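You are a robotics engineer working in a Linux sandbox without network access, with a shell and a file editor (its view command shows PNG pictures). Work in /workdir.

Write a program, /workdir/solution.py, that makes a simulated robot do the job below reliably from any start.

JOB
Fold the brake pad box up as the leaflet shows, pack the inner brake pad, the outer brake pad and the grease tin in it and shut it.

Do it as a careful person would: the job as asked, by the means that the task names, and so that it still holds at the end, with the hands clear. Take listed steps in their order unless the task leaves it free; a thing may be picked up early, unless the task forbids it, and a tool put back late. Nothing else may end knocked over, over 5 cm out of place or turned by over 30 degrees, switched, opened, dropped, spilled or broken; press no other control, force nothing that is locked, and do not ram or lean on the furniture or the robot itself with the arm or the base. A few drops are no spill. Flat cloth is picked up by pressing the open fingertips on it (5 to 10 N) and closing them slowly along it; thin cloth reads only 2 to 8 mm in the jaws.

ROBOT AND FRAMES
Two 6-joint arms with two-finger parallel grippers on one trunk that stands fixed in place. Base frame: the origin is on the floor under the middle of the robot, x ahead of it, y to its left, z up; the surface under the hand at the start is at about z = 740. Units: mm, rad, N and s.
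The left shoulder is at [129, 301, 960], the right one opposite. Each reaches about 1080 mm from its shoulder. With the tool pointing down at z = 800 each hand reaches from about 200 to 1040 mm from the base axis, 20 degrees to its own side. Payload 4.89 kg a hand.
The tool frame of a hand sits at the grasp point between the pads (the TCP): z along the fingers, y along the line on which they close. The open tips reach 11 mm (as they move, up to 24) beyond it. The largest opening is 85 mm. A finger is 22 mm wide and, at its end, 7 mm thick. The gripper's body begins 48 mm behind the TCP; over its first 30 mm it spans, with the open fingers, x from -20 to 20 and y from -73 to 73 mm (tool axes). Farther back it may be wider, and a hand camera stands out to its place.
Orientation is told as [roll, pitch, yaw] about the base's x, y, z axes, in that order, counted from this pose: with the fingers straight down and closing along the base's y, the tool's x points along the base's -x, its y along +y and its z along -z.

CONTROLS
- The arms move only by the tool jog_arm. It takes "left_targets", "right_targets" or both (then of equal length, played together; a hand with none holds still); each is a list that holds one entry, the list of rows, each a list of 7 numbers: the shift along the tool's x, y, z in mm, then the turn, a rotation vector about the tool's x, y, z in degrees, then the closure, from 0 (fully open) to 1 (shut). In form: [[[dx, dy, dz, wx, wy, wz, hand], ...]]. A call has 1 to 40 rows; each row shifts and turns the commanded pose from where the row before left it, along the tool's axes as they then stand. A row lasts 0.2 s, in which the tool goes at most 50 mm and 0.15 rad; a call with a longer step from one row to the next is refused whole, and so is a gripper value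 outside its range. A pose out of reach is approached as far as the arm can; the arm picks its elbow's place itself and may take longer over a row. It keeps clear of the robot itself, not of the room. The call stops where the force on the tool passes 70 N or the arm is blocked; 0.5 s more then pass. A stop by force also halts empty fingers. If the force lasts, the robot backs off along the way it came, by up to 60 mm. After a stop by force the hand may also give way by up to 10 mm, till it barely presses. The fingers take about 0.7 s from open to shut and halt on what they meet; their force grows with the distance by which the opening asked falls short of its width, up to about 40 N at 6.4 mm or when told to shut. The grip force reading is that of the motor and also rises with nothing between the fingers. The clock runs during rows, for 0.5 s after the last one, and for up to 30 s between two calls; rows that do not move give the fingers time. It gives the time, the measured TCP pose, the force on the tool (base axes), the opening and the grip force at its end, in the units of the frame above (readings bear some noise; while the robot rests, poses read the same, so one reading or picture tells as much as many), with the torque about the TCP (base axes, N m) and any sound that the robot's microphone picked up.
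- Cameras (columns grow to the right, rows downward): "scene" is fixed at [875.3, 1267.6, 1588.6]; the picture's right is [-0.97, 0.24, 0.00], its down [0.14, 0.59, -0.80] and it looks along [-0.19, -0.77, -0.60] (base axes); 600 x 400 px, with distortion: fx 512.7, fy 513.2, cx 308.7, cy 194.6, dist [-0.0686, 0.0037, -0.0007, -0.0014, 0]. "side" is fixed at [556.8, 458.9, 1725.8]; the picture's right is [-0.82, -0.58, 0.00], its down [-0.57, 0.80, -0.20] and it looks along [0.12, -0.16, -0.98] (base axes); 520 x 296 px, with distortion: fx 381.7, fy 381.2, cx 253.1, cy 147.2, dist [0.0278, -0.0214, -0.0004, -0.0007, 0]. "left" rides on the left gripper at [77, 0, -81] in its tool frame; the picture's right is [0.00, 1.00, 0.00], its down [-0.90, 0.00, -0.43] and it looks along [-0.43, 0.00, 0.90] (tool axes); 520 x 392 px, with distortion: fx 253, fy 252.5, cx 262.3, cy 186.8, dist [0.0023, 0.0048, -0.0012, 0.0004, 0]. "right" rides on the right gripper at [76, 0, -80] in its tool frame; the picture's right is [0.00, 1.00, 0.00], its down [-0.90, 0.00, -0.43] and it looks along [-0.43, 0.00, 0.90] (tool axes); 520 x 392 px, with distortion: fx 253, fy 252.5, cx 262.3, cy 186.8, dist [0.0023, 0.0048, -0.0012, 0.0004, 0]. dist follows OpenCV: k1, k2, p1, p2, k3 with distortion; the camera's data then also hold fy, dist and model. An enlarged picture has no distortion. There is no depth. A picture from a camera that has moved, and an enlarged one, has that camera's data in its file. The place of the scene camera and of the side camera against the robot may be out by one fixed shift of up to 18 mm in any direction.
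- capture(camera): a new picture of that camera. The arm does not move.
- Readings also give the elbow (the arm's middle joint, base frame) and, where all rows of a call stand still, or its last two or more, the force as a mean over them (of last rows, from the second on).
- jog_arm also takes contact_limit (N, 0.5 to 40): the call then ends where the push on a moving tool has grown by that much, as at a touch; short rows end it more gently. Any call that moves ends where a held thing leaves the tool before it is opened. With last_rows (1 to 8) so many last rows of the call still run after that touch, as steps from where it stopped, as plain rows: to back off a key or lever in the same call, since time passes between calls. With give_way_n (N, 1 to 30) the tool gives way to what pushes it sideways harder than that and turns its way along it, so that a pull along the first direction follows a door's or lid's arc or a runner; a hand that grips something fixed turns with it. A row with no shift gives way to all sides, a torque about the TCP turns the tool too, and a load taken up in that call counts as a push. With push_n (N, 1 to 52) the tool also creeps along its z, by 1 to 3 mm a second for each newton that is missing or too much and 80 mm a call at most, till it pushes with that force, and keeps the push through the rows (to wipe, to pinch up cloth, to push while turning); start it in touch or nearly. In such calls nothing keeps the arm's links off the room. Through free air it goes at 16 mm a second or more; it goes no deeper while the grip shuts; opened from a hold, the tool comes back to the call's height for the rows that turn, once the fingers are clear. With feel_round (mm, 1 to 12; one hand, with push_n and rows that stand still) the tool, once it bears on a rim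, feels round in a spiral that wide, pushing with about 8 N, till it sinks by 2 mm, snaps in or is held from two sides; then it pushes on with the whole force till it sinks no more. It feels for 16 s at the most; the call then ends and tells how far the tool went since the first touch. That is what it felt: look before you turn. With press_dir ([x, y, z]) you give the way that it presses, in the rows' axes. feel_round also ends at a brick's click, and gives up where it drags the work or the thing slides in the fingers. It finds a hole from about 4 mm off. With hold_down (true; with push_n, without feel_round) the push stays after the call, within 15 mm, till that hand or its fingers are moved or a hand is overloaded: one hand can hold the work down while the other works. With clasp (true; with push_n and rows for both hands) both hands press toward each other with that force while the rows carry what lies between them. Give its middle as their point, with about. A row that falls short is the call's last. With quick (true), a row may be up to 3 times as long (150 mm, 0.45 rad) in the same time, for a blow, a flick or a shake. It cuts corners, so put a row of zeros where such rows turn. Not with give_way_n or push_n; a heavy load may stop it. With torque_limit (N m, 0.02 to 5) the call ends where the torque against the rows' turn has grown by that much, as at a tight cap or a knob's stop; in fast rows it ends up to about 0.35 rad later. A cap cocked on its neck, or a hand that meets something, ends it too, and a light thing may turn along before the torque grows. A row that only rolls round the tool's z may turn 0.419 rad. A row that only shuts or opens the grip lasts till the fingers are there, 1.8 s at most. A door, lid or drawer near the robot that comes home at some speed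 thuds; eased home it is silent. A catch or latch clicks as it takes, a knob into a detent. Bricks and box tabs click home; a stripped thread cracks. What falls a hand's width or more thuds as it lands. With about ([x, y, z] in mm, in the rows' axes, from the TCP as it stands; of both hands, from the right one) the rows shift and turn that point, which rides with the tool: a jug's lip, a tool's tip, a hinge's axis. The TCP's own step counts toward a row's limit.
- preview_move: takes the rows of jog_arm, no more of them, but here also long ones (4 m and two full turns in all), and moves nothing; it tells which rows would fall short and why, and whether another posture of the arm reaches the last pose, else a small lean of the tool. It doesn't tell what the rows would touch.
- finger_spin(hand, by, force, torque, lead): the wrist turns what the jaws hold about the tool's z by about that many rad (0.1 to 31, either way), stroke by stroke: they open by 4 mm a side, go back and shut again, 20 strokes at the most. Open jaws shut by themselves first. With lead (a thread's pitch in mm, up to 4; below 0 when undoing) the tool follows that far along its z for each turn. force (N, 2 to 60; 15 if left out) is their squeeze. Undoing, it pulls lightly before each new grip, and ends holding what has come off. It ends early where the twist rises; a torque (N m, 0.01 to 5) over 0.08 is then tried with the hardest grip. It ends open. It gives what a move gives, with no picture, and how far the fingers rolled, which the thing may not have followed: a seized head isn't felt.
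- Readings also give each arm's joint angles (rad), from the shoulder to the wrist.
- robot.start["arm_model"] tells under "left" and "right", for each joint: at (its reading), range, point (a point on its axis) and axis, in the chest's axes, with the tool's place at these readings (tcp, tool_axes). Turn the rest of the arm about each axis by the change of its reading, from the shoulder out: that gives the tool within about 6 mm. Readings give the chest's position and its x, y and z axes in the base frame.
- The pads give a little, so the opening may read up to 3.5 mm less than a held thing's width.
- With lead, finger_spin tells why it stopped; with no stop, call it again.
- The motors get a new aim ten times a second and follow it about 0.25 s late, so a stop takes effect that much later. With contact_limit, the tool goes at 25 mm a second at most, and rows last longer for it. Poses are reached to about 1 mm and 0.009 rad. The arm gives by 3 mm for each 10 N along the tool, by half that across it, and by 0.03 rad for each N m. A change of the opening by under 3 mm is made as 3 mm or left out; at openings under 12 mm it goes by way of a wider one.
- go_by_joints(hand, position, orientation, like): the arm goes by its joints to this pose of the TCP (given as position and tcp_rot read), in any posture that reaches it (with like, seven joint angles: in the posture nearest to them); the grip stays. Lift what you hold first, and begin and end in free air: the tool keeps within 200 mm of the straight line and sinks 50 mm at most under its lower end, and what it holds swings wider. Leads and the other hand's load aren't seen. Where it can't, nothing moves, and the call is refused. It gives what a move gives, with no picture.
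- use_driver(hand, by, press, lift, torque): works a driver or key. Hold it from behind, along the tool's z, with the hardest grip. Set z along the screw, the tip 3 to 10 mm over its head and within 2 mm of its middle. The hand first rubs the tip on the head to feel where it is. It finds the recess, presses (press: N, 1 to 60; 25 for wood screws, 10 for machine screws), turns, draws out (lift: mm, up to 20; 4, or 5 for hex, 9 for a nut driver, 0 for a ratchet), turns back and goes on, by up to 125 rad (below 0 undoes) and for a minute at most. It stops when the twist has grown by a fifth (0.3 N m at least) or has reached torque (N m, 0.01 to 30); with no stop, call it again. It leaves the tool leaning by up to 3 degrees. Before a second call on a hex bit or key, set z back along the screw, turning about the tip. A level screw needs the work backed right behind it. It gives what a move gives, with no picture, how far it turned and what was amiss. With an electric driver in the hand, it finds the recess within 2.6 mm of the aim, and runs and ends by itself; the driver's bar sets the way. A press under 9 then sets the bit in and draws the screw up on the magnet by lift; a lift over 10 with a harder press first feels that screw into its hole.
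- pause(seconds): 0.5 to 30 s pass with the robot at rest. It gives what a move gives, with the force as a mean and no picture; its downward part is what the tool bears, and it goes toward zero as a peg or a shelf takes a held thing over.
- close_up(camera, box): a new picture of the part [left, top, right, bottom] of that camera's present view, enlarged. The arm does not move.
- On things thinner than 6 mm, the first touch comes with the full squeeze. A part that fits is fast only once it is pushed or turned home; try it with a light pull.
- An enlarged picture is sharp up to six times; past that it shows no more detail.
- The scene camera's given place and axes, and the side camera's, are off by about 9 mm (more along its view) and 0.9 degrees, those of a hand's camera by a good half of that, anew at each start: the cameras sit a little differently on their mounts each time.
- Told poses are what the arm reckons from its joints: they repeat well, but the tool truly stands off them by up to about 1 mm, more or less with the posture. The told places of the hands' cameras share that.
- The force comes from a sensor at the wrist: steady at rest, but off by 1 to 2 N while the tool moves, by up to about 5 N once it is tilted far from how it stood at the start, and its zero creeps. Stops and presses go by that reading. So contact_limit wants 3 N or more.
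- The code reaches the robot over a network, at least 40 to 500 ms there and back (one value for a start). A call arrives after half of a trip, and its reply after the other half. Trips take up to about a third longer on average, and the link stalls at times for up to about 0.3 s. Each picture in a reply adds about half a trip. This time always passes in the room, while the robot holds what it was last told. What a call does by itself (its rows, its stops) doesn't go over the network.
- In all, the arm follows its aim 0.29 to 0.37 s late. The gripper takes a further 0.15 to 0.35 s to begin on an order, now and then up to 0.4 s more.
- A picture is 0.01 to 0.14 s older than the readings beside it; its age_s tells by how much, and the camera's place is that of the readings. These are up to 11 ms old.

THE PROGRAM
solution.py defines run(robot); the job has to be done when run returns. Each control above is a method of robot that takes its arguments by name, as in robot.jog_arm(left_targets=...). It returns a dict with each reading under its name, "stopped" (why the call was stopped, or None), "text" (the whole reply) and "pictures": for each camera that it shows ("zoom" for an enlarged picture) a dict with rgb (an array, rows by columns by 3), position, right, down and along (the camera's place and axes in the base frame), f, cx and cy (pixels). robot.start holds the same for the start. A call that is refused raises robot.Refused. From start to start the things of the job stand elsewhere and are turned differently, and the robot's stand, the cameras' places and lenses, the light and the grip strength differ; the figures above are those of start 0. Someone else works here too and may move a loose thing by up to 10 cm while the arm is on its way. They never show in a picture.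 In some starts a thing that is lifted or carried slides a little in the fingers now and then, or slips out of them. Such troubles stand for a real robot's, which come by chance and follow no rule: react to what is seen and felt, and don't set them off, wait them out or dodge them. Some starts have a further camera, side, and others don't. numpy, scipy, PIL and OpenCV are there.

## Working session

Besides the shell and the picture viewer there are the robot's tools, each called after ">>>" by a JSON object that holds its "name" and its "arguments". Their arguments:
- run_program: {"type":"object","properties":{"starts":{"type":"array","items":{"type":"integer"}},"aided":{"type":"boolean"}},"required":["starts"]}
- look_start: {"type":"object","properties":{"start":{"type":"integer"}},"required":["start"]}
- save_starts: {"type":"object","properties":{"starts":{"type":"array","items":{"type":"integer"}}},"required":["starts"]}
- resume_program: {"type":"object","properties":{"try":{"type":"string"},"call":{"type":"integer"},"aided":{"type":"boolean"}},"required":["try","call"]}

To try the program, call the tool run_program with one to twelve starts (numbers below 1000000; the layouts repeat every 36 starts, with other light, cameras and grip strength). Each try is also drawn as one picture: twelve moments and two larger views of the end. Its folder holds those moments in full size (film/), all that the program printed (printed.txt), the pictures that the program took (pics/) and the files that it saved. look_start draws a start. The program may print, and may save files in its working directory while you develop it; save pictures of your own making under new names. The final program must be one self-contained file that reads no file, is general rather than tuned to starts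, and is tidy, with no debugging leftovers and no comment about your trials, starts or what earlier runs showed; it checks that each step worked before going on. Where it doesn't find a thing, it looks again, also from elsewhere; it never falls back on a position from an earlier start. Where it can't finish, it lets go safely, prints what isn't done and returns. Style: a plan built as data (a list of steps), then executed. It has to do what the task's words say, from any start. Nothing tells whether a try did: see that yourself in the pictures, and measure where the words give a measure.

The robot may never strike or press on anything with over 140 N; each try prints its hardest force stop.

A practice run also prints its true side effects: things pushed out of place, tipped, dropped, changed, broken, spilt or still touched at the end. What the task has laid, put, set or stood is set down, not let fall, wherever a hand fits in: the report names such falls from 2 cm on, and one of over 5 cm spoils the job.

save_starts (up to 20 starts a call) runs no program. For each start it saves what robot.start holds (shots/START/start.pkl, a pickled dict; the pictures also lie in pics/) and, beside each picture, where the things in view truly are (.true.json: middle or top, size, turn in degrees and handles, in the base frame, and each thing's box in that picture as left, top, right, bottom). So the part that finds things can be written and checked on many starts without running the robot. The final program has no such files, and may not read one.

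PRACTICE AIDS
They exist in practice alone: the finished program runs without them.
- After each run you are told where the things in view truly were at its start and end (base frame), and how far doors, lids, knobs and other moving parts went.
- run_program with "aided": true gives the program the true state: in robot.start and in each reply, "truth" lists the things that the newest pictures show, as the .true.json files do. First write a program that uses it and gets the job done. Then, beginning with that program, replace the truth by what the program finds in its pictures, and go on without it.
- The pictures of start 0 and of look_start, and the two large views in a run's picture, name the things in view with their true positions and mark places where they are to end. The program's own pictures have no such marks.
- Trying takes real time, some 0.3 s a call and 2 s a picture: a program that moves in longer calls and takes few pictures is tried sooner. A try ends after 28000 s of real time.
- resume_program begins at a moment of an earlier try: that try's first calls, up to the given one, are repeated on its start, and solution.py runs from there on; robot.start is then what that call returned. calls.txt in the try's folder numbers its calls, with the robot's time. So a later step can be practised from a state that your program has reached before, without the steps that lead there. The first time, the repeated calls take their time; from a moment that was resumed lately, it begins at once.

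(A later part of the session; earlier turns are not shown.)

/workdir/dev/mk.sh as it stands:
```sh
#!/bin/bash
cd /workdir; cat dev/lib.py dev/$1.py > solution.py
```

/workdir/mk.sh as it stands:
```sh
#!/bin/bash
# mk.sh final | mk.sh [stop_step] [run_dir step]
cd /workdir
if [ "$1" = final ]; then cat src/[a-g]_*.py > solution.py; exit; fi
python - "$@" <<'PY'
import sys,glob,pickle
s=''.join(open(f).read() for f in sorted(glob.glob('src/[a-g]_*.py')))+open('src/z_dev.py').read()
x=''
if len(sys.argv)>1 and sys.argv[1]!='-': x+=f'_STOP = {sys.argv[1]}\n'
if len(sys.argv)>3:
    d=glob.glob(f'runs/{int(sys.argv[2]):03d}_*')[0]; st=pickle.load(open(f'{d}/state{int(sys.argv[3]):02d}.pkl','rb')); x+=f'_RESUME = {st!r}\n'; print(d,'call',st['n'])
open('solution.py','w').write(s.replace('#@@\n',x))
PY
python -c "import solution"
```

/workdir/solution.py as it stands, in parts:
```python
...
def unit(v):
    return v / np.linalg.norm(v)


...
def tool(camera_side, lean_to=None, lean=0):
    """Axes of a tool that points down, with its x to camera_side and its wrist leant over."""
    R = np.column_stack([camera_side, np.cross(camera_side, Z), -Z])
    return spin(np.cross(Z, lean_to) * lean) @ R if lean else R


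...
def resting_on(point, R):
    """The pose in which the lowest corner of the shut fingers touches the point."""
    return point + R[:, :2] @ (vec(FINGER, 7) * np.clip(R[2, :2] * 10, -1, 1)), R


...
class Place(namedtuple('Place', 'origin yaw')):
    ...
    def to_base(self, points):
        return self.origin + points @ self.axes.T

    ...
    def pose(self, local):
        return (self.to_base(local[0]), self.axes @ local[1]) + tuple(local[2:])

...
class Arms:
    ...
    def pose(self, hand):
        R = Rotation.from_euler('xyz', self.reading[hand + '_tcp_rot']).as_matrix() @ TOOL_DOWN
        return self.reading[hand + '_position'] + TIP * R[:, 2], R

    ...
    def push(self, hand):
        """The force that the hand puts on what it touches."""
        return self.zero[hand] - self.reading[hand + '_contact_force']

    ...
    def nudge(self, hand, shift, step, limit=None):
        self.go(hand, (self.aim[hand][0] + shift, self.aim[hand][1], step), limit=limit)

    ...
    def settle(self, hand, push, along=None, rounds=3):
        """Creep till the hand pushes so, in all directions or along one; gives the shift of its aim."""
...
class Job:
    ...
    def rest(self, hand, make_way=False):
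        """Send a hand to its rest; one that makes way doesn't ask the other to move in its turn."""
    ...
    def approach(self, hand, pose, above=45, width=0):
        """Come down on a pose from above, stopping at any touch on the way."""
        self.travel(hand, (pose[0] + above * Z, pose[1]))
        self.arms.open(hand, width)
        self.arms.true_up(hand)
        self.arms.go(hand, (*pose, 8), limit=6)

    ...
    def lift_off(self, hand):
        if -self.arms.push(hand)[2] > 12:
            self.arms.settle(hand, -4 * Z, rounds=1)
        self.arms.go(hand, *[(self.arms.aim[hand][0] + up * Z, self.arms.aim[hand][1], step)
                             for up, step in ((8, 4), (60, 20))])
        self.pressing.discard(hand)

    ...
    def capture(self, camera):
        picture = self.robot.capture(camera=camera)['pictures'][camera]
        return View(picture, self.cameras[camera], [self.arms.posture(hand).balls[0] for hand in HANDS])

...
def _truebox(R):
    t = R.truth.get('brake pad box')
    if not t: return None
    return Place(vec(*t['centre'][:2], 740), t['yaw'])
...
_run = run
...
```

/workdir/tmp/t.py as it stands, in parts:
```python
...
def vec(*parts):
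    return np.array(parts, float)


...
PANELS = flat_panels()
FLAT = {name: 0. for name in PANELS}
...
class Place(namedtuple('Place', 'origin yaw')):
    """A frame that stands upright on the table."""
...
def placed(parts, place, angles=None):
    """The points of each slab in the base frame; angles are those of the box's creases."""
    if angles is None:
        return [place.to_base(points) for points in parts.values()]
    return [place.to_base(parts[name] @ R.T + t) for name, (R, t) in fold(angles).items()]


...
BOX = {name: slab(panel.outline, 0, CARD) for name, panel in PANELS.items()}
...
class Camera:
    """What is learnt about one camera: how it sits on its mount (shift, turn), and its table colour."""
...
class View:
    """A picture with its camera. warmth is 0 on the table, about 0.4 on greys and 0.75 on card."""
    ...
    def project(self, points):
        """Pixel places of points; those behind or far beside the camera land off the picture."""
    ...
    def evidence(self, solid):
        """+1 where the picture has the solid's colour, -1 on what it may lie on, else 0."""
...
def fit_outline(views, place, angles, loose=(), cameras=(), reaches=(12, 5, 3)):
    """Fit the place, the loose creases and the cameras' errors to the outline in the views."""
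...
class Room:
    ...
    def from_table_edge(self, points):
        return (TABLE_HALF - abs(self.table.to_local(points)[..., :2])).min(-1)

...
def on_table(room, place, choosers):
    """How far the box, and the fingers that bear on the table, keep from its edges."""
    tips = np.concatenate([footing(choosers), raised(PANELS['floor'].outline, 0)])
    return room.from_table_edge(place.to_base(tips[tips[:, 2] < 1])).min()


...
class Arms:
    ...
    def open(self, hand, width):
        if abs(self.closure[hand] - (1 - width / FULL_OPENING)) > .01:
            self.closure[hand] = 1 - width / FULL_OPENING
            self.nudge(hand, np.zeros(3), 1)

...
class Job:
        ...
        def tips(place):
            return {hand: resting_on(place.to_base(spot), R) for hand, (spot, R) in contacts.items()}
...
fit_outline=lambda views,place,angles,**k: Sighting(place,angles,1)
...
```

```bash
cd /workdir; head -50 runs/050*/log.txt; ls runs/050*/ runs/050*/pics | head -70 | tr '\n' ' '
```

```text
[0 0] ===== 0 find the blank and the parts
[4 0]   sight_box share 0.76 cpu 0.2
[4 0] table Place(origin=array([777.8, 161.2, 740. ]), yaw=45.5) leaflet Place(origin=array([890.9,  63.1, 740. ]), yaw=226.0) {'inner brake pad': Place(origin=array([948.8, 359.2, 740. ]), yaw=50.0), 'outer brake pad': Place(origin=array([867.8, 164.2, 740. ]), yaw=90.0), 'grease tin': Place(origin=array([801.8,  89.2, 740. ]), yaw=0.0)} box [593.8 141.2] 352.6 err [-3.7  3.8] -0.4 | 
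[4 0] ===== 1 slide the blank within reach
[4 0]   work_place Place(origin=array([533.8, 181.2, 740. ]), yaw=np.float64(352.5913252942968)) cpu 0.8
[4 0] slide ['left'] 12 [593.8 141.2] 353 -> [533.8 181.2] 353
[6 12]      left 22 tip [-9.  -6.7 60.5] aim [-8.7 -6.6 60.5] push [ 0.1  0.5 -0.2] other [-0.1 -0.5  0. ] w 0
[7 14]      left 3 tip [-8.9 -6.8 60.5] aim [-8.7 -6.6 60.5] push [-0.   0.3  0. ] other [-0.1 -0.5  0.1] w 0
[8 16]      left 7 tip [-8.7 -7.1 10.4] aim [-8.7 -6.6 10.5] push [-0.1 -0.1 -0.2] other [-0.4 -0.3 -0.3] w 0
[9 18]      left 2 tip [-8.5 -6.8  3.6] aim [-8.7 -6.6  2.5] push [ 0.5 -0.1 -3.2] other [-0.2 -0.4 -0.2] w 0
[10 18]      left 1 tip [-8.5 -6.9  3.3] aim [-8.7 -6.6 -1.4] push [  3.9   2.4 -12.2] other [-0.1 -0.4 -0.2] w 0
[11 21]      left 8 tip [-70.8  24.7   3.4] aim [-73.3  25.3  -1.4] push [ -4.7   2.  -12.6] other [-0.1 -0.3  0. ] w 0
[12 22]      left 2 tip [-70.   24.9   3.8] aim [-69.8  24.6   2.9] push [ 1.2 -0.1 -3. ] other [-0.3 -0.3  0.1] w 0
[13 24]      left 5 tip [-70.9  24.5  62.2] aim [-69.8  24.6  62.9] push [ 0.3 -0.4  1.1] other [-0.2 -0.4  0.1] w 0
[16 33]   sight_box share 0.40 cpu 0.2
[16 33] TROUBLE the box isn't seen where it should be ['carry_out', 'carry_out', 'make_room', 'look_at_box', 'see_box']
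[19 39] see share 1.00 moved 28.7 box [554.8 167.2] 350.7 err [-2.8  3.8] -0.3 | 
[19 39] slide ['left'] 12 [554.8 167.2] 351 -> [533.8 181.2] 351
[20 45]      left 22 tip [-8.8 -7.4 61.1] aim [-8.4 -6.9 60.5] push [-0.3 -0.8 -0.3] other [-0.3  0.2  0.3] w 0
[21 46]      left 3 tip [-7.8 -7.4 60.1] aim [-8.4 -6.9 60.5] push [ 0.1 -0.1  0.1] other [-0.2 -0.2  0.4] w 0
[22 49]      left 7 tip [-8.3 -7.4 10.6] aim [-8.4 -6.9 10.5] push [-0.1  0.1 -0.4] other [-0.2 -0.3  0.1] w 0
[23 50]      left 2 tip [-8.2 -6.7  3.5] aim [-8.4 -6.9  2.5] push [ 1.9  0.2 -5.7] other [-0.3 -0.2  0.2] w 0
[24 51]      left 1 tip [-8.2 -6.7  3.3] aim [-8.4 -6.9 -0.1] push [  3.5  -0.4 -11. ] other [-0.1 -0.   0.2] w 0
[25 52]      left 3 tip [-28.5   3.    3.5] aim [-31.4   3.5  -0.1] push [-3.4  1.2 -5.9] other [ 0.  -0.1  0. ] w 0
[26 54]      left 1 tip [-28.5   3.    3.3] aim [-31.4   3.5  -2.6] push [ -0.8   2.  -13.6] other [-0.2  0.1  0.2] w 0
[27 55]      left 2 tip [-28.5   3.    3.5] aim [-29.5   2.8   1.5] push [-0.3 -1.1 -7.7] other [-0.   0.2  0.2] w 0
[28 56]      left 5 tip [-29.7   2.7  61.5] aim [-29.5   2.8  61.5] push [-0.3  0.6  0.9] other [-0.1 -0.   0.2] w 0
[31 66]   sight_box share 0.53 cpu 0.2
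[31 66] TROUBLE the box isn't seen where it should be ['carry_out', 'carry_out', 'make_room', 'look_at_box', 'see_box']
[34 72] see share 1.00 moved 11.4 box [542.3 175.5] 350.0 err [-2.3  3.2] 0.0 | 
[34 72] slide ['left'] 12 [542.3 175.5] 350 -> [533.8 181.2] 350
[35 78]      left 20 tip [-8.7 -6.7 60.8] aim [-8.3 -7.  60.5] push [-0.5 -0.2 -0.6] other [-0.3 -0.2  0.4] w 0
[36 79]      left 3 tip [-7.8 -6.8 60.9] aim [-8.3 -7.  60.5] push [-0.4 -0.1 -0.4] other [-0.2 -0.4  0. ] w 0
[37 82]      left 7 tip [-7.7 -7.2  9.9] aim [-8.3 -7.  10.5] push [-0.2  0.3 -0.4] other [-0.3 -0.2 -0.1] w 0
[38 83]      left 2 tip [-7.9 -7.   3.6] aim [-8.3 -7.   2.5] push [ 1.4  0.7 -4.6] other [-0.  -0.4 -0.1] w 0
[39 84]      left 1 tip [-7.9 -6.9  3.4] aim [-8.3 -7.  -0.5] push [  3.3   0.6 -11.2] other [-0.2 -0.4  0.2] w 0
[40 86]      left 2 tip [-14.3  -2.9   3.3] aim [-17.7  -2.9  -0.5] push [ -4.2   2.6 -10.4] other [-0.2 -0.7  0.1] w 0
[41 86]      left 1 tip [-14.4  -2.9   3.3] aim [-17.7  -2.9  -1.2] push [ -4.    2.4 -10.9] other [-0.1 -0.5  0. ] w 0
[42 88]      left 5 tip [-17.5  -2.5  58.1] aim [-17.7  -2.9  58.8] push [-0.1  0.1  0.9] other [-0.3 -0.6  0.2] w 0
[45 98]   sight_box share 0.35 cpu 0.2
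[45 98] TROUBLE the box isn't seen where it should be ['carry_out', 'carry_out', 'make_room', 'look_at_box', 'see_box']
[48 104] see share 1.00 moved 4.6 box [537.3 178.9] 349.8 err [-3.3  3.3] -0.2 | 
[48 104] ===== 2 learn how the hands' cameras sit
[62 146]   sight_box share 0.36 cpu 0.2
[62 146] TROUBLE the box isn't seen where it should be ['run', 'carry_out', 'carry_out', 'calibrate', 'see_box']
[65 156] see share 1.00 moved 0.9 box [537.1 178.2] 349.7 err [-3.4  2.6] -0.3 | 
[79 199]   sight_box share 0.30 cpu 0.2
[79 199] TROUBLE the box isn't seen where it should be ['run', 'carry_out', 'carry_out', 'calibrate', 'see_box']
[82 209] see share 0.99 moved 0.2 box [537.1 178. ] 349.8 err [-3.3  2.4] -0.2 | 
[96 249]   sight_box share 0.37 cpu 0.2
runs/050_start4/: calls.txt cap001.pkl cap002.pkl cap003.pkl cap004.pkl cap016.pkl cap019.pkl cap031.pkl cap034.pkl cap045.pkl cap048.pkl cap050.pkl cap052.pkl cap055.pkl cap058.pkl cap060.pkl cap062.pkl cap065.pkl cap067.pkl cap069.pkl cap072.pkl cap075.pkl cap077.pkl cap079.pkl cap082.pkl cap084.pkl cap086.pkl cap089.pkl cap092.pkl cap094.pkl cap096.pkl cap099.pkl cap101.pkl cap103.pkl cap106.pkl cap109.pkl cap111.pkl cap113.pkl cap116.pkl cap118.pkl cap120.pkl cap123.pkl cap126.pkl cap128.pkl cap130.pkl cap133.pkl film film.png log.txt pics printed.txt solution.py state00.pkl state01.pkl state02.pkl  runs/050_start4/pics: 000_left.json 000_left.png 000_right.json 000_right.png 000_scene.json 000_scene.png 000_side.json 000_side.png 001_scene.json 001_scene.png 002_right.json 002_right.png 
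```

```bash
cd /workdir; cat > tmp/capl.py <<'EOF'
import pickle,sys,glob,time
np.set_printoptions(suppress=True,precision=1,linewidth=200)
def _lp(p): return None if p is None else Place(np.array(p[0]), p[1])
def load(run,n):
    d=pickle.load(open(glob.glob(f'runs/{run:03d}_*/cap{n:03d}.pkl')[0],'rb')); p=d['picture']; p['rgb']=cv2.imdecode(np.frombuffer(p['rgb'],np.uint8),1)
    st=d['state']; c=Camera(5,.5); e,tc=st['cams'][d['camera']]; c.error=np.array(e); c.table_colour=None if tc is None else np.array(tc,np.float32)
    d['view']=View(p,c,d['balls']); d['box']=_lp(st['box']); d['angles']=st['angles']; d['creased']=st['creased']
    t=d['truth'].get('brake pad box'); d['tbox']=t and Place(vec(*t['centre'][:2],740),t['yaw']); d['tang']={k:d['truth'].get(k,{}).get('now',0) for k in PANELS}
    return d
def overlay(v,place,angles,scale=1):
    im=cv2.resize(v.picture['rgb'][...,::-1].copy(),None,fx=scale,fy=scale,interpolation=cv2.INTER_CUBIC)
    if place is not None:
      for s in placed(BOX,place,angles):
        cv2.polylines(im,[np.round(((v.project(s[len(s)//2:])+.5)*scale-.5)*8).astype('i4')],True,(0,0,255),1,cv2.LINE_AA,3)
    return im
def classes(v):
    im=np.zeros(v.seen.shape+(3,),'u1'); e=v.evidence(BOX); im[e>0]=(0,160,255); im[e<0]=(200,80,0); im[v.seen==0]=(0,90,0); return im
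def sheet(ims,cols,name='tmp/a.png'):
    h,w=max(i.shape[0] for i in ims),max(i.shape[1] for i in ims); ims=[np.pad(i,((0,h-i.shape[0]),(0,w-i.shape[1]),(0,0))) for i in ims]
    ims+= [ims[0]*0]*(-len(ims)%cols); cv2.imwrite(name,np.vstack([np.hstack(ims[i:i+cols]) for i in range(0,len(ims),cols)]))
EOF
cat > x.sh <<'EOF'
#!/bin/bash
# run stdin with the sources and the capture helpers
cd /workdir; cat src/[a-g]_*.py tmp/capl.py - > tmp/x$$.py; python tmp/x$$.py "$@"; rm tmp/x$$.py
EOF
chmod +x x.sh; ./x.sh <<'EOF'
ims=[]
for n in (16,62,19):
    d=load(50,n); print(d['camera'],d['poses'][d['camera']][0],d['view'].camera.table_colour); ims+=[overlay(d['view'],d['box'],d['angles']),classes(d['view'])]
sheet(ims[::2]+ims[1::2],3)
EOF
```

```text
right [592.8 199.  960.8] [4.6 4.7 4.8]
right [418.2 238.5 934.1] [4.6 4.7 4.8]
left [ 590.6  308.9 1097.9] [4.8 4.9 5. ]
```

View /workdir/tmp/a.png

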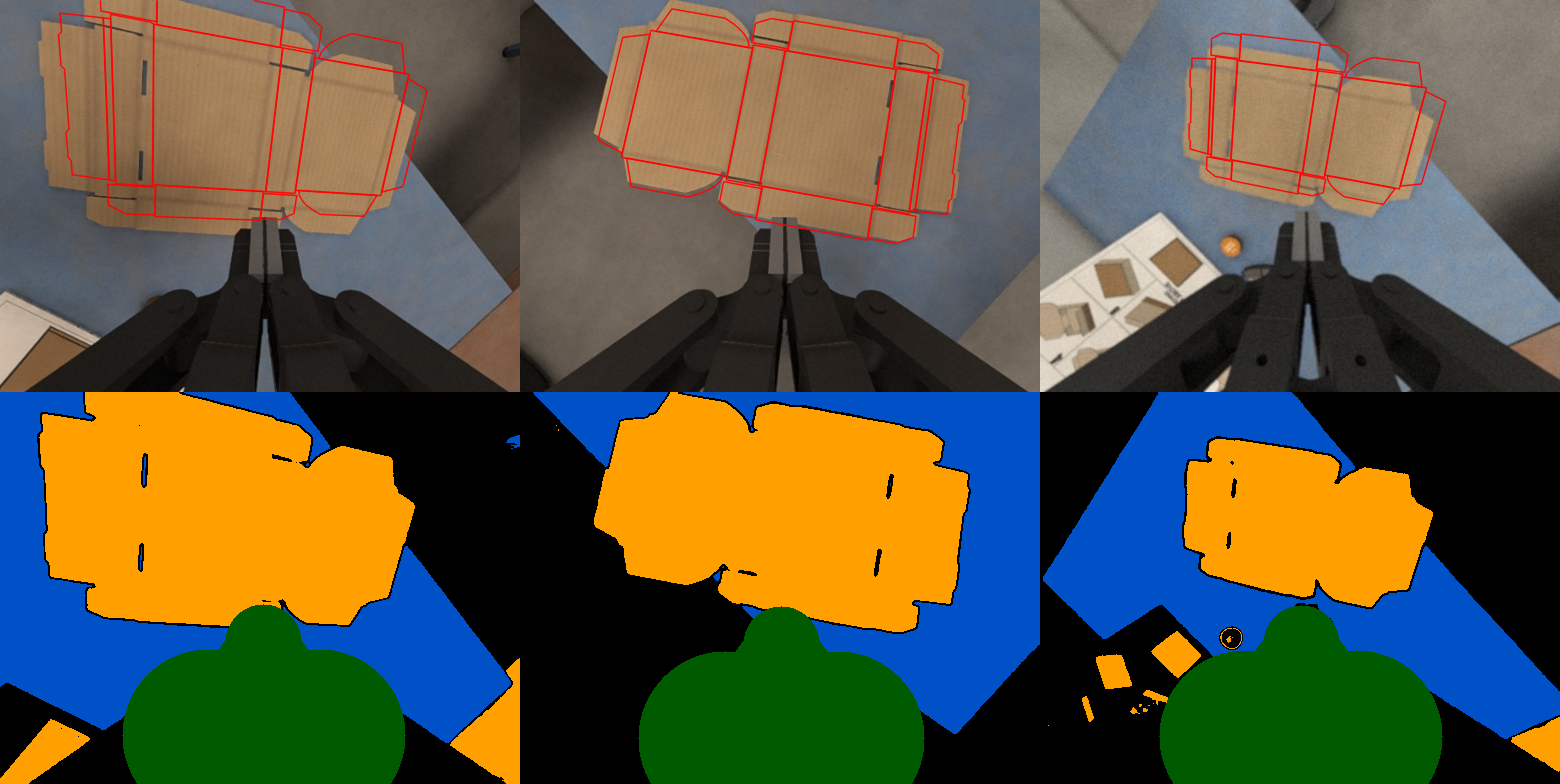

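```bash
cd /workdir; ./x.sh <<'EOF'
np.set_printoptions(precision=3)
for n in (2,3,16,19,50,52,55,58,60,62):
    d=load(50,n); v=d['view']; p=v.picture; h=d['camera']
    t,R=d['poses'].get(h,(0,0))
    print(n,h,{k:p[k] for k in p if k not in('rgb','position','right','down','along')},(p['position']-t)@R,(R.T@v.told_axes)[:,2])
    v.camera.spread*=4; f=fit_outline([v],d['tbox'],FLAT,cameras=[v.camera],reaches=(30,20,12,5,3)); print('   ',f.share,v.camera.error,f.place.origin-d['tbox'].origin)
EOF
```

```text
2 right {'f': 253.0, 'cx': 262.3, 'cy': 186.8, 'fy': 252.5, 'dist': array([ 0.002,  0.005, -0.001,  0.   ,  0.   ]), 'model': 'radial', 'age_s': 0.042} [  76.7     -0.047 -105.   ] [-0.432  0.001  0.902]
    1.0 [ 0.05  -1.863  8.044 -0.727 -0.093 -0.048] [ 1.362 -1.968  0.   ]
3 left {'f': 253.0, 'cx': 262.3, 'cy': 186.8, 'fy': 252.5, 'dist': array([ 0.002,  0.005, -0.001,  0.   ,  0.   ]), 'model': 'radial', 'age_s': 0.037} [  77.263   -0.3   -105.346] [-0.432  0.001  0.902]
    0.993006993006993 [-0.103  0.5   -0.777  0.206 -0.013 -0.009] [-4.406  3.818  0.   ]
16 right {'f': 253.0, 'cx': 262.3, 'cy': 186.8, 'fy': 252.5, 'dist': array([ 0.002,  0.005, -0.001,  0.   ,  0.   ]), 'model': 'radial', 'age_s': 0.036} [  76.716   -0.607 -105.072] [-0.432  0.001  0.902]
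    1.0 [-0.752 -0.858  8.072 -0.416  0.525  0.025] [-2.204  2.963  0.   ]
19 left {'f': 253.0, 'cx': 262.3, 'cy': 186.8, 'fy': 252.5, 'dist': array([ 0.002,  0.005, -0.001,  0.   ,  0.   ]), 'model': 'radial', 'age_s': 0.046} [  76.759    0.428 -104.838] [-0.431 -0.001  0.902]
    1.0 [-0.134  0.088  0.122  0.249  0.151 -0.007] [-4.344  5.437  0.   ]
50 left {'f': 253.0, 'cx': 262.3, 'cy': 186.8, 'fy': 252.5, 'dist': array([ 0.002,  0.005, -0.001,  0.   ,  0.   ]), 'model': 'radial', 'age_s': 0.047} [  77.185   -0.112 -105.147] [-0.431 -0.001  0.902]
    1.0 [-0.238 -0.065  0.836  0.394 -0.006  0.049] [-5.403  3.42   0.   ]
52 left {'f': 253.0, 'cx': 262.3, 'cy': 186.8, 'fy': 252.5, 'dist': array([ 0.002,  0.005, -0.001,  0.   ,  0.   ]), 'model': 'radial', 'age_s': 0.055} [  76.596    0.077 -105.003] [-0.431 -0.001  0.903]
    1.0 [ 0.67   0.627 -0.992  0.418 -0.286  0.078] [5.257 0.333 0.   ]
55 left {'f': 253.0, 'cx': 262.3, 'cy': 186.8, 'fy': 252.5, 'dist': array([ 0.002,  0.005, -0.001,  0.   ,  0.   ]), 'model': 'radial', 'age_s': 0.032} [  76.475    0.451 -105.76 ] [-0.429 -0.001  0.903]
    1.0 [ 0.096 -0.009  0.529  0.254 -0.224 -0.095] [4.483 0.158 0.   ]
58 right {'f': 253.0, 'cx': 262.3, 'cy': 186.8, 'fy': 252.5, 'dist': array([ 0.002,  0.005, -0.001,  0.   ,  0.   ]), 'model': 'radial', 'age_s': 0.054} [  75.829   -0.193 -104.097] [-0.43   0.001  0.903]
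    1.0 [-0.761 -0.816  8.18  -0.216  0.589  0.046] [-3.423  3.541  0.   ]
60 right {'f': 253.0, 'cx': 262.3, 'cy': 186.8, 'fy': 252.5, 'dist': array([ 0.002,  0.005, -0.001,  0.   ,  0.   ]), 'model': 'radial', 'age_s': 0.052} [  77.367    0.556 -105.11 ] [-0.431 -0.001  0.902]
    0.9578947368421052 [ 0.517 -2.915  1.086 -0.462 -0.152 -0.288] [ 6.174 -2.382  0.   ]
62 right {'f': 253.0, 'cx': 262.3, 'cy': 186.8, 'fy': 252.5, 'dist': array([ 0.002,  0.005, -0.001,  0.   ,  0.   ]), 'model': 'radial', 'age_s': 0.034} [  76.27     0.018 -104.401] [-0.428  0.001  0.904]
    1.0 [-0.     0.357  9.476  0.232  0.457 -0.025] [ 2.399 -0.1    0.   ]
```

```bash
cd /workdir; cat > exp.sh <<'EOF'
#!/bin/bash
# exp.sh run step < code defining exp(j)
cd /workdir; ./mk.sh - $1 $2; cat - >> solution.py; printf '\ndef _run(robot):\n    exp(Job(robot))\n' >> solution.py; python -c "import solution"
EOF
chmod +x exp.sh; ./exp.sh 50 1 <<'EOF'
def tb(j):
    j.robot.capture(camera='side'); j.robot.capture(camera='scene'); return _truebox(j.robot)
def exp(j):
    a=j.arms; j.rest('right'); d=unit(vec(-1,1,0)); k=1
    for f,step,lean,w,to in ((12,10,8,0,0),(5,10,8,0,0),(25,10,8,0,0),(12,25,8,0,0),(12,4,8,0,0),(12,10,0,0,0),(12,10,0,30,0),(12,10,25,0,1),(12,10,25,0,-1),(25,25,0,0,0)):
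        b=tb(j); j.room.box=b; dd=d*k; k=-k
        R=tool(-X,(dd*to if to else -X),lean)
        p=resting_on(b.to_base(vec(0,0,3)),R)
        j.approach('left',(p[0]+6*Z,R),above=20,width=w); a.nudge('left',-8*Z,4); a.settle('left',-f*Z,Z)
        t0=a.pose('left')[0]; a.nudge('left',dd*70,step); t1=a.pose('left')[0]; pu=a.push('left'); j.lift_off('left')
        c=tb(j); print(f,step,lean,w,to,'finger',round((t1-t0)@dd,1),'box',round((c.origin-b.origin)@dd,1),round((c.origin-b.origin)@np.cross(Z,dd),1),c.yaw-b.yaw,'push',round(pu@dd,1),round(pu[2],1))
EOF
```

```text
runs/050_start4 call 4
```

>>> {"name": "resume_program", "arguments": {"try": "050_start4", "call": 4, "aided": true}}

```text
start 4: the program ran to its end; ended at 49 s after 43 calls; force stops 1, the hardest at 70 N; side effects: pad box is still touched; picture: runs/051_start4/film.png
truly, at the start (base frame, mm): brake pad box middle [597.0, 137.0, 741.0], turned -7.0 degrees; inner brake pad middle [951.0, 353.0, 749.0], turned 51.0 degrees; brake pad box inside top [597.0, 138.0, 743.0], turned -7.0 degrees; outer brake pad middle [870.0, 158.0, 749.0], turned 98.0 degrees; grease tin middle [806.0, 88.0, 749.0], turned 138.0 degrees; brake pad box inner wall middle [578.0, -7.0, 741.0], turned to 0.0 degrees (shut 90.0, open 0.0); brake pad box wall top middle [581.0, 17.0, 741.0], turned to -0.0 degrees (shut 90.0, open 0.0); brake pad box front wall middle [585.0, 42.0, 741.0], turned to -0.0 degrees (shut 90.0, open 0.0); brake pad box right front ear middle [696.0, 25.0, 741.0], turned to -0.0 degrees (shut 90.0, open 0.0); brake pad box left lid wing middle [519.0, 338.0, 741.0], turned to 0.0 degrees (shut 90.0, open 0.0); brake pad box left front ear middle [472.0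, 54.0, 741.0], turned to -0.0 degrees (shut 90.0, open 0.0); brake pad box lid flap middle [632.0, 407.0, 741.0], turned to 0.0 degrees (shut 90.0, open 0.0); brake pad box lid middle [621.0, 321.0, 741.0], turned to 0.0 degrees (shut 90.0, open 0.0); brake pad box right side middle [709.0, 122.0, 741.0], turned to 0.0 degrees (shut 90.0, open 0.0); brake pad box left back ear middle [497.0, 246.0, 741.0], turned to 0.0 degrees (shut 90.0, open 0.0); brake pad box back wall middle [609.0, 232.0, 741.0], turned to -0.0 degrees (shut 90.0, open 0.0)
truly, at the end (base frame, mm): brake pad box middle [561.0, 179.0, 741.0], turned -9.0 degrees; inner brake pad middle [951.0, 353.0, 749.0], turned 51.0 degrees; brake pad box inside top [561.0, 181.0, 743.0], turned -9.0 degrees; outer brake pad middle [870.0, 158.0, 749.0], turned 98.0 degrees; grease tin middle [806.0, 88.0, 749.0], turned 138.0 degrees; brake pad box front wall middle [546.0, 85.0, 742.0], turned to 0.1 degrees (shut 90.0, open 0.0); brake pad box right side middle [673.0, 161.0, 742.0], turned to 0.7 degrees (shut 90.0, open 0.0); brake pad box back wall middle [576.0, 274.0, 742.0], turned to 0.0 degrees (shut 90.0, open 0.0); brake pad box wall top middle [542.0, 60.0, 742.0], turned to -0.0 degrees (shut 90.0, open 0.0); brake pad box left side middle [449.0, 197.0, 742.0], turned to 0.6 degrees (shut 90.0, open 0.0); brake pad box right front ear middle [657.0, 65.0, 742.0], turned to 0.0 degrees (shut 90.0, open 0.0); brake pad box right back ear middle [688.0, 255.0, 742.0], turned to 0.4 degrees (shut 90.0, open 0.0); brake pad box inner wall middle [538.0, 36.0, 742.0], turned to -0.0 degrees (shut 90.0, open 0.0); brake pad box left front ear middle [434.0, 101.0, 742.0], turned to 0.0 degrees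 (shut 90.0, open 0.0); brake pad box left back ear middle [465.0, 291.0, 742.0], turned to 0.9 degrees (shut 90.0, open 0.0); brake pad box lid middle [591.0, 363.0, 742.0], turned to -0.0 degrees (shut 90.0, open 0.0)
truly, parts that move: brake pad box inner wall turns from 90 (shut) to 0 (open) degrees: 0 at the start, 0 to 0 on the way, -0 at the end; brake pad box wall top turns from 90 (shut) to 0 (open) degrees: -0 at the start, -0 to -0 on the way, -0 at the end; brake pad box front wall turns from 90 (shut) to 0 (open) degrees: -0 at the start, -0 to 0.2 on the way, 0.1 at the end; brake pad box right front ear turns from 90 (shut) to 0 (open) degrees: -0 at the start, -0 to -0 on the way, 0 at the end; brake pad box left lid wing turns from 90 (shut) to 0 (open) degrees: 0 at the start, 0 to 0 on the way, 0 at the end; brake pad box left front ear turns from 90 (shut) to 0 (open) degrees: -0 at the start, -0 to -0 on the way, 0 at the end; brake pad box lid flap turns from 90 (shut) to 0 (open) degrees: 0 at the start, 0 to 0 on the way, 0 at the end; brake pad box lid turns from 90 (shut) to 0 (open) degrees: 0 at the start, 0 to 0 on the way, -0 at the end
12 10 8 0 0 finger 66.3 box 48.8 0.7 -3.0 push 6.4 -12.0
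5 10 8 0 0 finger 69.4 box 33.9 2.8 2.0 push 2.8 -6.7
25 10 8 0 0 finger 65.3 box 48.1 -1.4 -1.0 push 9.2 -24.5
pose('left')[0]; a.nudge('left',dd*70,step); t1=a.pose('left')[0]; pu=a.push('left'); j.lift_off('left')
                          ~~~~~~~^^^^^^^^^^^^^^^^^^^
  File "solution.py", line 1190, in nudge
    self.go(hand, (self.aim[hand][0] + shift, self.aim[hand][1], step), limit=limit)
    ~~~~~~~^^^^^^^^^^^^^^^^^^^^^^^^^^^^^^^^^^^^^^^^^^^^^^^^^^^^^^^^^^^^^^^^^^^^^^^^^
  File "solution.py", line 1187, in go
    self.play({hand: steps_to(self.aim[hand], moves)}, limit)
    ~~~~~~~~~^^^^^^^^^^^^^^^^^^^^^^^^^^^^^^^^^^^^^^^^^^^^^^^^
  File "solution.py", line 1835, in new
    out = old(self, *a, **k)
  File "solution.py", line 1184, in play
    raise Trouble(self.reading['stopped'] or 'an arm fell short of its aim')
<run_path>.Trouble: stopped in row 3 (left hand): the force on the tool passed its limit at 70 N (the readings are from after the stop); the commanded pose is now the measured one
```

```bash
cd /workdir; sed -i 's/in ((12,10,8,0,0),(5,10,8,0,0),.*:$/in ((12,4,8,0,0),(12,10,0,0,0),(12,10,0,30,0),(12,10,25,0,1),(12,10,25,0,-1),(25,4,8,0,0),(35,6,8,0,0),(25,4,0,0,0),(20,6,25,0,1),(20,6,25,0,-1)):/' solution.py; grep -c "25,4,8" solution.py
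```

```text
1
```

>>> {"name": "resume_program", "arguments": {"try": "050_start4", "call": 4, "aided": true}}

```text
start 4: the program ran to its end; ended at 97 s after 82 calls; force stops 1, the hardest at 70 N; side effects: pad box is still touched; picture: runs/052_start4/film.png
truly, at the start (base frame, mm): brake pad box middle [597.0, 137.0, 741.0], turned -7.0 degrees; inner brake pad middle [951.0, 353.0, 749.0], turned 51.0 degrees; brake pad box inside top [597.0, 138.0, 743.0], turned -7.0 degrees; outer brake pad middle [870.0, 158.0, 749.0], turned 98.0 degrees; grease tin middle [806.0, 88.0, 749.0], turned 138.0 degrees; brake pad box inner wall middle [578.0, -7.0, 741.0], turned to 0.0 degrees (shut 90.0, open 0.0); brake pad box wall top middle [581.0, 17.0, 741.0], turned to -0.0 degrees (shut 90.0, open 0.0); brake pad box front wall middle [585.0, 42.0, 741.0], turned to -0.0 degrees (shut 90.0, open 0.0); brake pad box right front ear middle [696.0, 25.0, 741.0], turned to -0.0 degrees (shut 90.0, open 0.0); brake pad box left lid wing middle [519.0, 338.0, 741.0], turned to 0.0 degrees (shut 90.0, open 0.0); brake pad box left front ear middle [472.0, 54.0, 741.0], turned to -0.0 degrees (shut 90.0, open 0.0); brake pad box lid flap middle [632.0, 407.0, 741.0], turned to 0.0 degrees (shut 90.0, open 0.0); brake pad box lid middle [621.0, 321.0, 741.0], turned to 0.0 degrees (shut 90.0, open 0.0); brake pad box right side middle [709.0, 122.0, 741.0], turned to 0.0 degrees (shut 90.0, open 0.0); brake pad box left back ear middle [497.0, 246.0, 741.0], turned to 0.0 degrees (shut 90.0, open 0.0); brake pad box back wall middle [609.0, 232.0, 741.0], turned to -0.0 degrees (shut 90.0, open 0.0)
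truly, at the end (base frame, mm): brake pad box middle [583.0, 156.0, 741.0], turned -11.0 degrees; inner brake pad middle [951.0, 353.0, 749.0], turned 51.0 degrees; brake pad box inside top [583.0, 158.0, 743.0], turned -11.0 degrees; outer brake pad middle [870.0, 158.0, 749.0], turned 98.0 degrees; grease tin middle [806.0, 88.0, 749.0], turned 138.0 degrees; brake pad box back wall middle [601.0, 250.0, 741.0], turned to 0.0 degrees (shut 90.0, open 0.0); brake pad box front wall middle [564.0, 62.0, 742.0], turned to 0.0 degrees (shut 90.0, open 0.0); brake pad box left side middle [471.0, 178.0, 742.0], turned to 0.8 degrees (shut 90.0, open 0.0); brake pad box right side middle [694.0, 135.0, 742.0], turned to 0.4 degrees (shut 90.0, open 0.0); brake pad box wall top middle [559.0, 38.0, 742.0], turned to 0.0 degrees (shut 90.0, open 0.0); brake pad box left back ear middle [490.0, 271.0, 742.0], turned to 1.1 degrees (shut 90.0, open 0.0); brake pad box right back ear middle [712.0, 228.0, 742.0], turned to 0.5 degrees (shut 90.0, open 0.0); brake pad box inner wall middle [555.0, 14.0, 742.0], turned to -0.0 degrees (shut 90.0, open 0.0); brake pad box left front ear middle [453.0, 82.0, 742.0], turned to 0.2 degrees (shut 90.0, open 0.0); brake pad box right front ear middle [675.0, 39.0, 742.0], turned to 0.2 degrees (shut 90.0, open 0.0); brake pad box lid middle [618.0, 339.0, 741.0], turned to 0.0 degrees (shut 90.0, open 0.0)
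truly, parts that move: brake pad box inner wall turns from 90 (shut) to 0 (open) degrees: 0 at the start, 0 to 0 on the way, -0 at the end; brake pad box wall top turns from 90 (shut) to 0 (open) degrees: -0 at the start, -0 to -0 on the way, 0 at the end; brake pad box front wall turns from 90 (shut) to 0 (open) degrees: -0 at the start, -0 to 0.2 on the way, 0 at the end; brake pad box right front ear turns from 90 (shut) to 0 (open) degrees: -0 at the start, -0 to 0.2 on the way, 0.2 at the end; brake pad box left lid wing turns from 90 (shut) to 0 (open) degrees: 0 at the start, 0 to 0 on the way, 0 at the end; brake pad box left front ear turns from 90 (shut) to 0 (open) degrees: -0 at the start, -0 to 0.2 on the way, 0.2 at the end; brake pad box lid flap turns from 90 (shut) to 0 (open) degrees: 0 at the start, 0 to 0 on the way, 0 at the end; brake pad box lid turns from 90 (shut) to 0 (open) degrees: 0 at the start, -0.1 to 0 on the way, 0 at the end
12 4 8 0 0 finger 65.8 box 46.0 -0.7 -2.0 push 5.9 -11.4
12 10 0 0 0 finger 70.3 box 46.7 2.8 2.0 push 6.3 -12.8
12 10 0 30 0 finger 67.9 box 50.9 7.1 -3.0 push 4.9 -10.4
12 10 25 0 1 finger 69.1 box 49.5 1.4 1.0 push 6.1 -13.2
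12 10 25 0 -1 finger 66.0 box 50.9 0.0 -2.0 push 5.5 -10.6
25 4 8 0 0 finger 66.3 box 58.0 5.7 0.0 push 12.4 -27.2
ose('left')[0]; a.nudge('left',dd*70,step); t1=a.pose('left')[0]; pu=a.push('left'); j.lift_off('left')
                          ~~~~~~~^^^^^^^^^^^^^^^^^^^
  File "solution.py", line 1190, in nudge
    self.go(hand, (self.aim[hand][0] + shift, self.aim[hand][1], step), limit=limit)
    ~~~~~~~^^^^^^^^^^^^^^^^^^^^^^^^^^^^^^^^^^^^^^^^^^^^^^^^^^^^^^^^^^^^^^^^^^^^^^^^^
  File "solution.py", line 1187, in go
    self.play({hand: steps_to(self.aim[hand], moves)}, limit)
    ~~~~~~~~~^^^^^^^^^^^^^^^^^^^^^^^^^^^^^^^^^^^^^^^^^^^^^^^^
  File "solution.py", line 1835, in new
    out = old(self, *a, **k)
  File "solution.py", line 1184, in play
    raise Trouble(self.reading['stopped'] or 'an arm fell short of its aim')
<run_path>.Trouble: stopped in row 10 (left hand): the force on the tool passed its limit at 70 N (the readings are from after the stop); the commanded pose is now the measured one
```

```bash
cd /workdir; python - <<'EOF'
import re
p='src/e_plan.py'; s=open(p).read()
s=s.replace("""    return room.from_table_edge(place.to_base(tips[tips[:, 2] < 1])).min()""","""    return room.from_table_edge(place.to_base(tips[tips[:, 2] < 13])).min() + 10""")
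open(p,'w').write(s)
EOF
cat src/[a-g]_*.py tmp/dry.py > tmp/t.py; python tmp/t.py 0 4 16 20 26 32
```

```text
4 boxl:134/0 at [534.  21.] 353 m25 FAIL pack the outer brake pad: the left arm has no free way @['<lambda>', 'pack', 'rest', 'travel'] | 739s 216c 36p cpu 9
16 tinl:117/0 FAIL slide the blank within reach: there is no way to slide the outer brake pad @['make_room', 'clear_away', 'slide_thing', 'thing_slide', 'thing_slide'] | 37s 13c 6p cpu 4
20 tinl:75/0 FAIL slide the blank within reach: there is no way to slide the outer brake pad @['make_room', 'clear_away', 'slide_thing', 'thing_slide', 'thing_slide'] | 38s 13c 6p cpu 4
26 tinl:45/0 padl:87/0 boxl:113/0 at [661. 198.] 99 m14 padl:75/0 | 882s 275c 55p cpu 13
32 padl:15/0 tinl:289/0 FAIL slide the blank within reach: there is no way to slide the outer brake pad @['make_room', 'clear_away', 'slide_thing', 'thing_slide', 'thing_slide'] | 50s 21c 10p cpu 5
```

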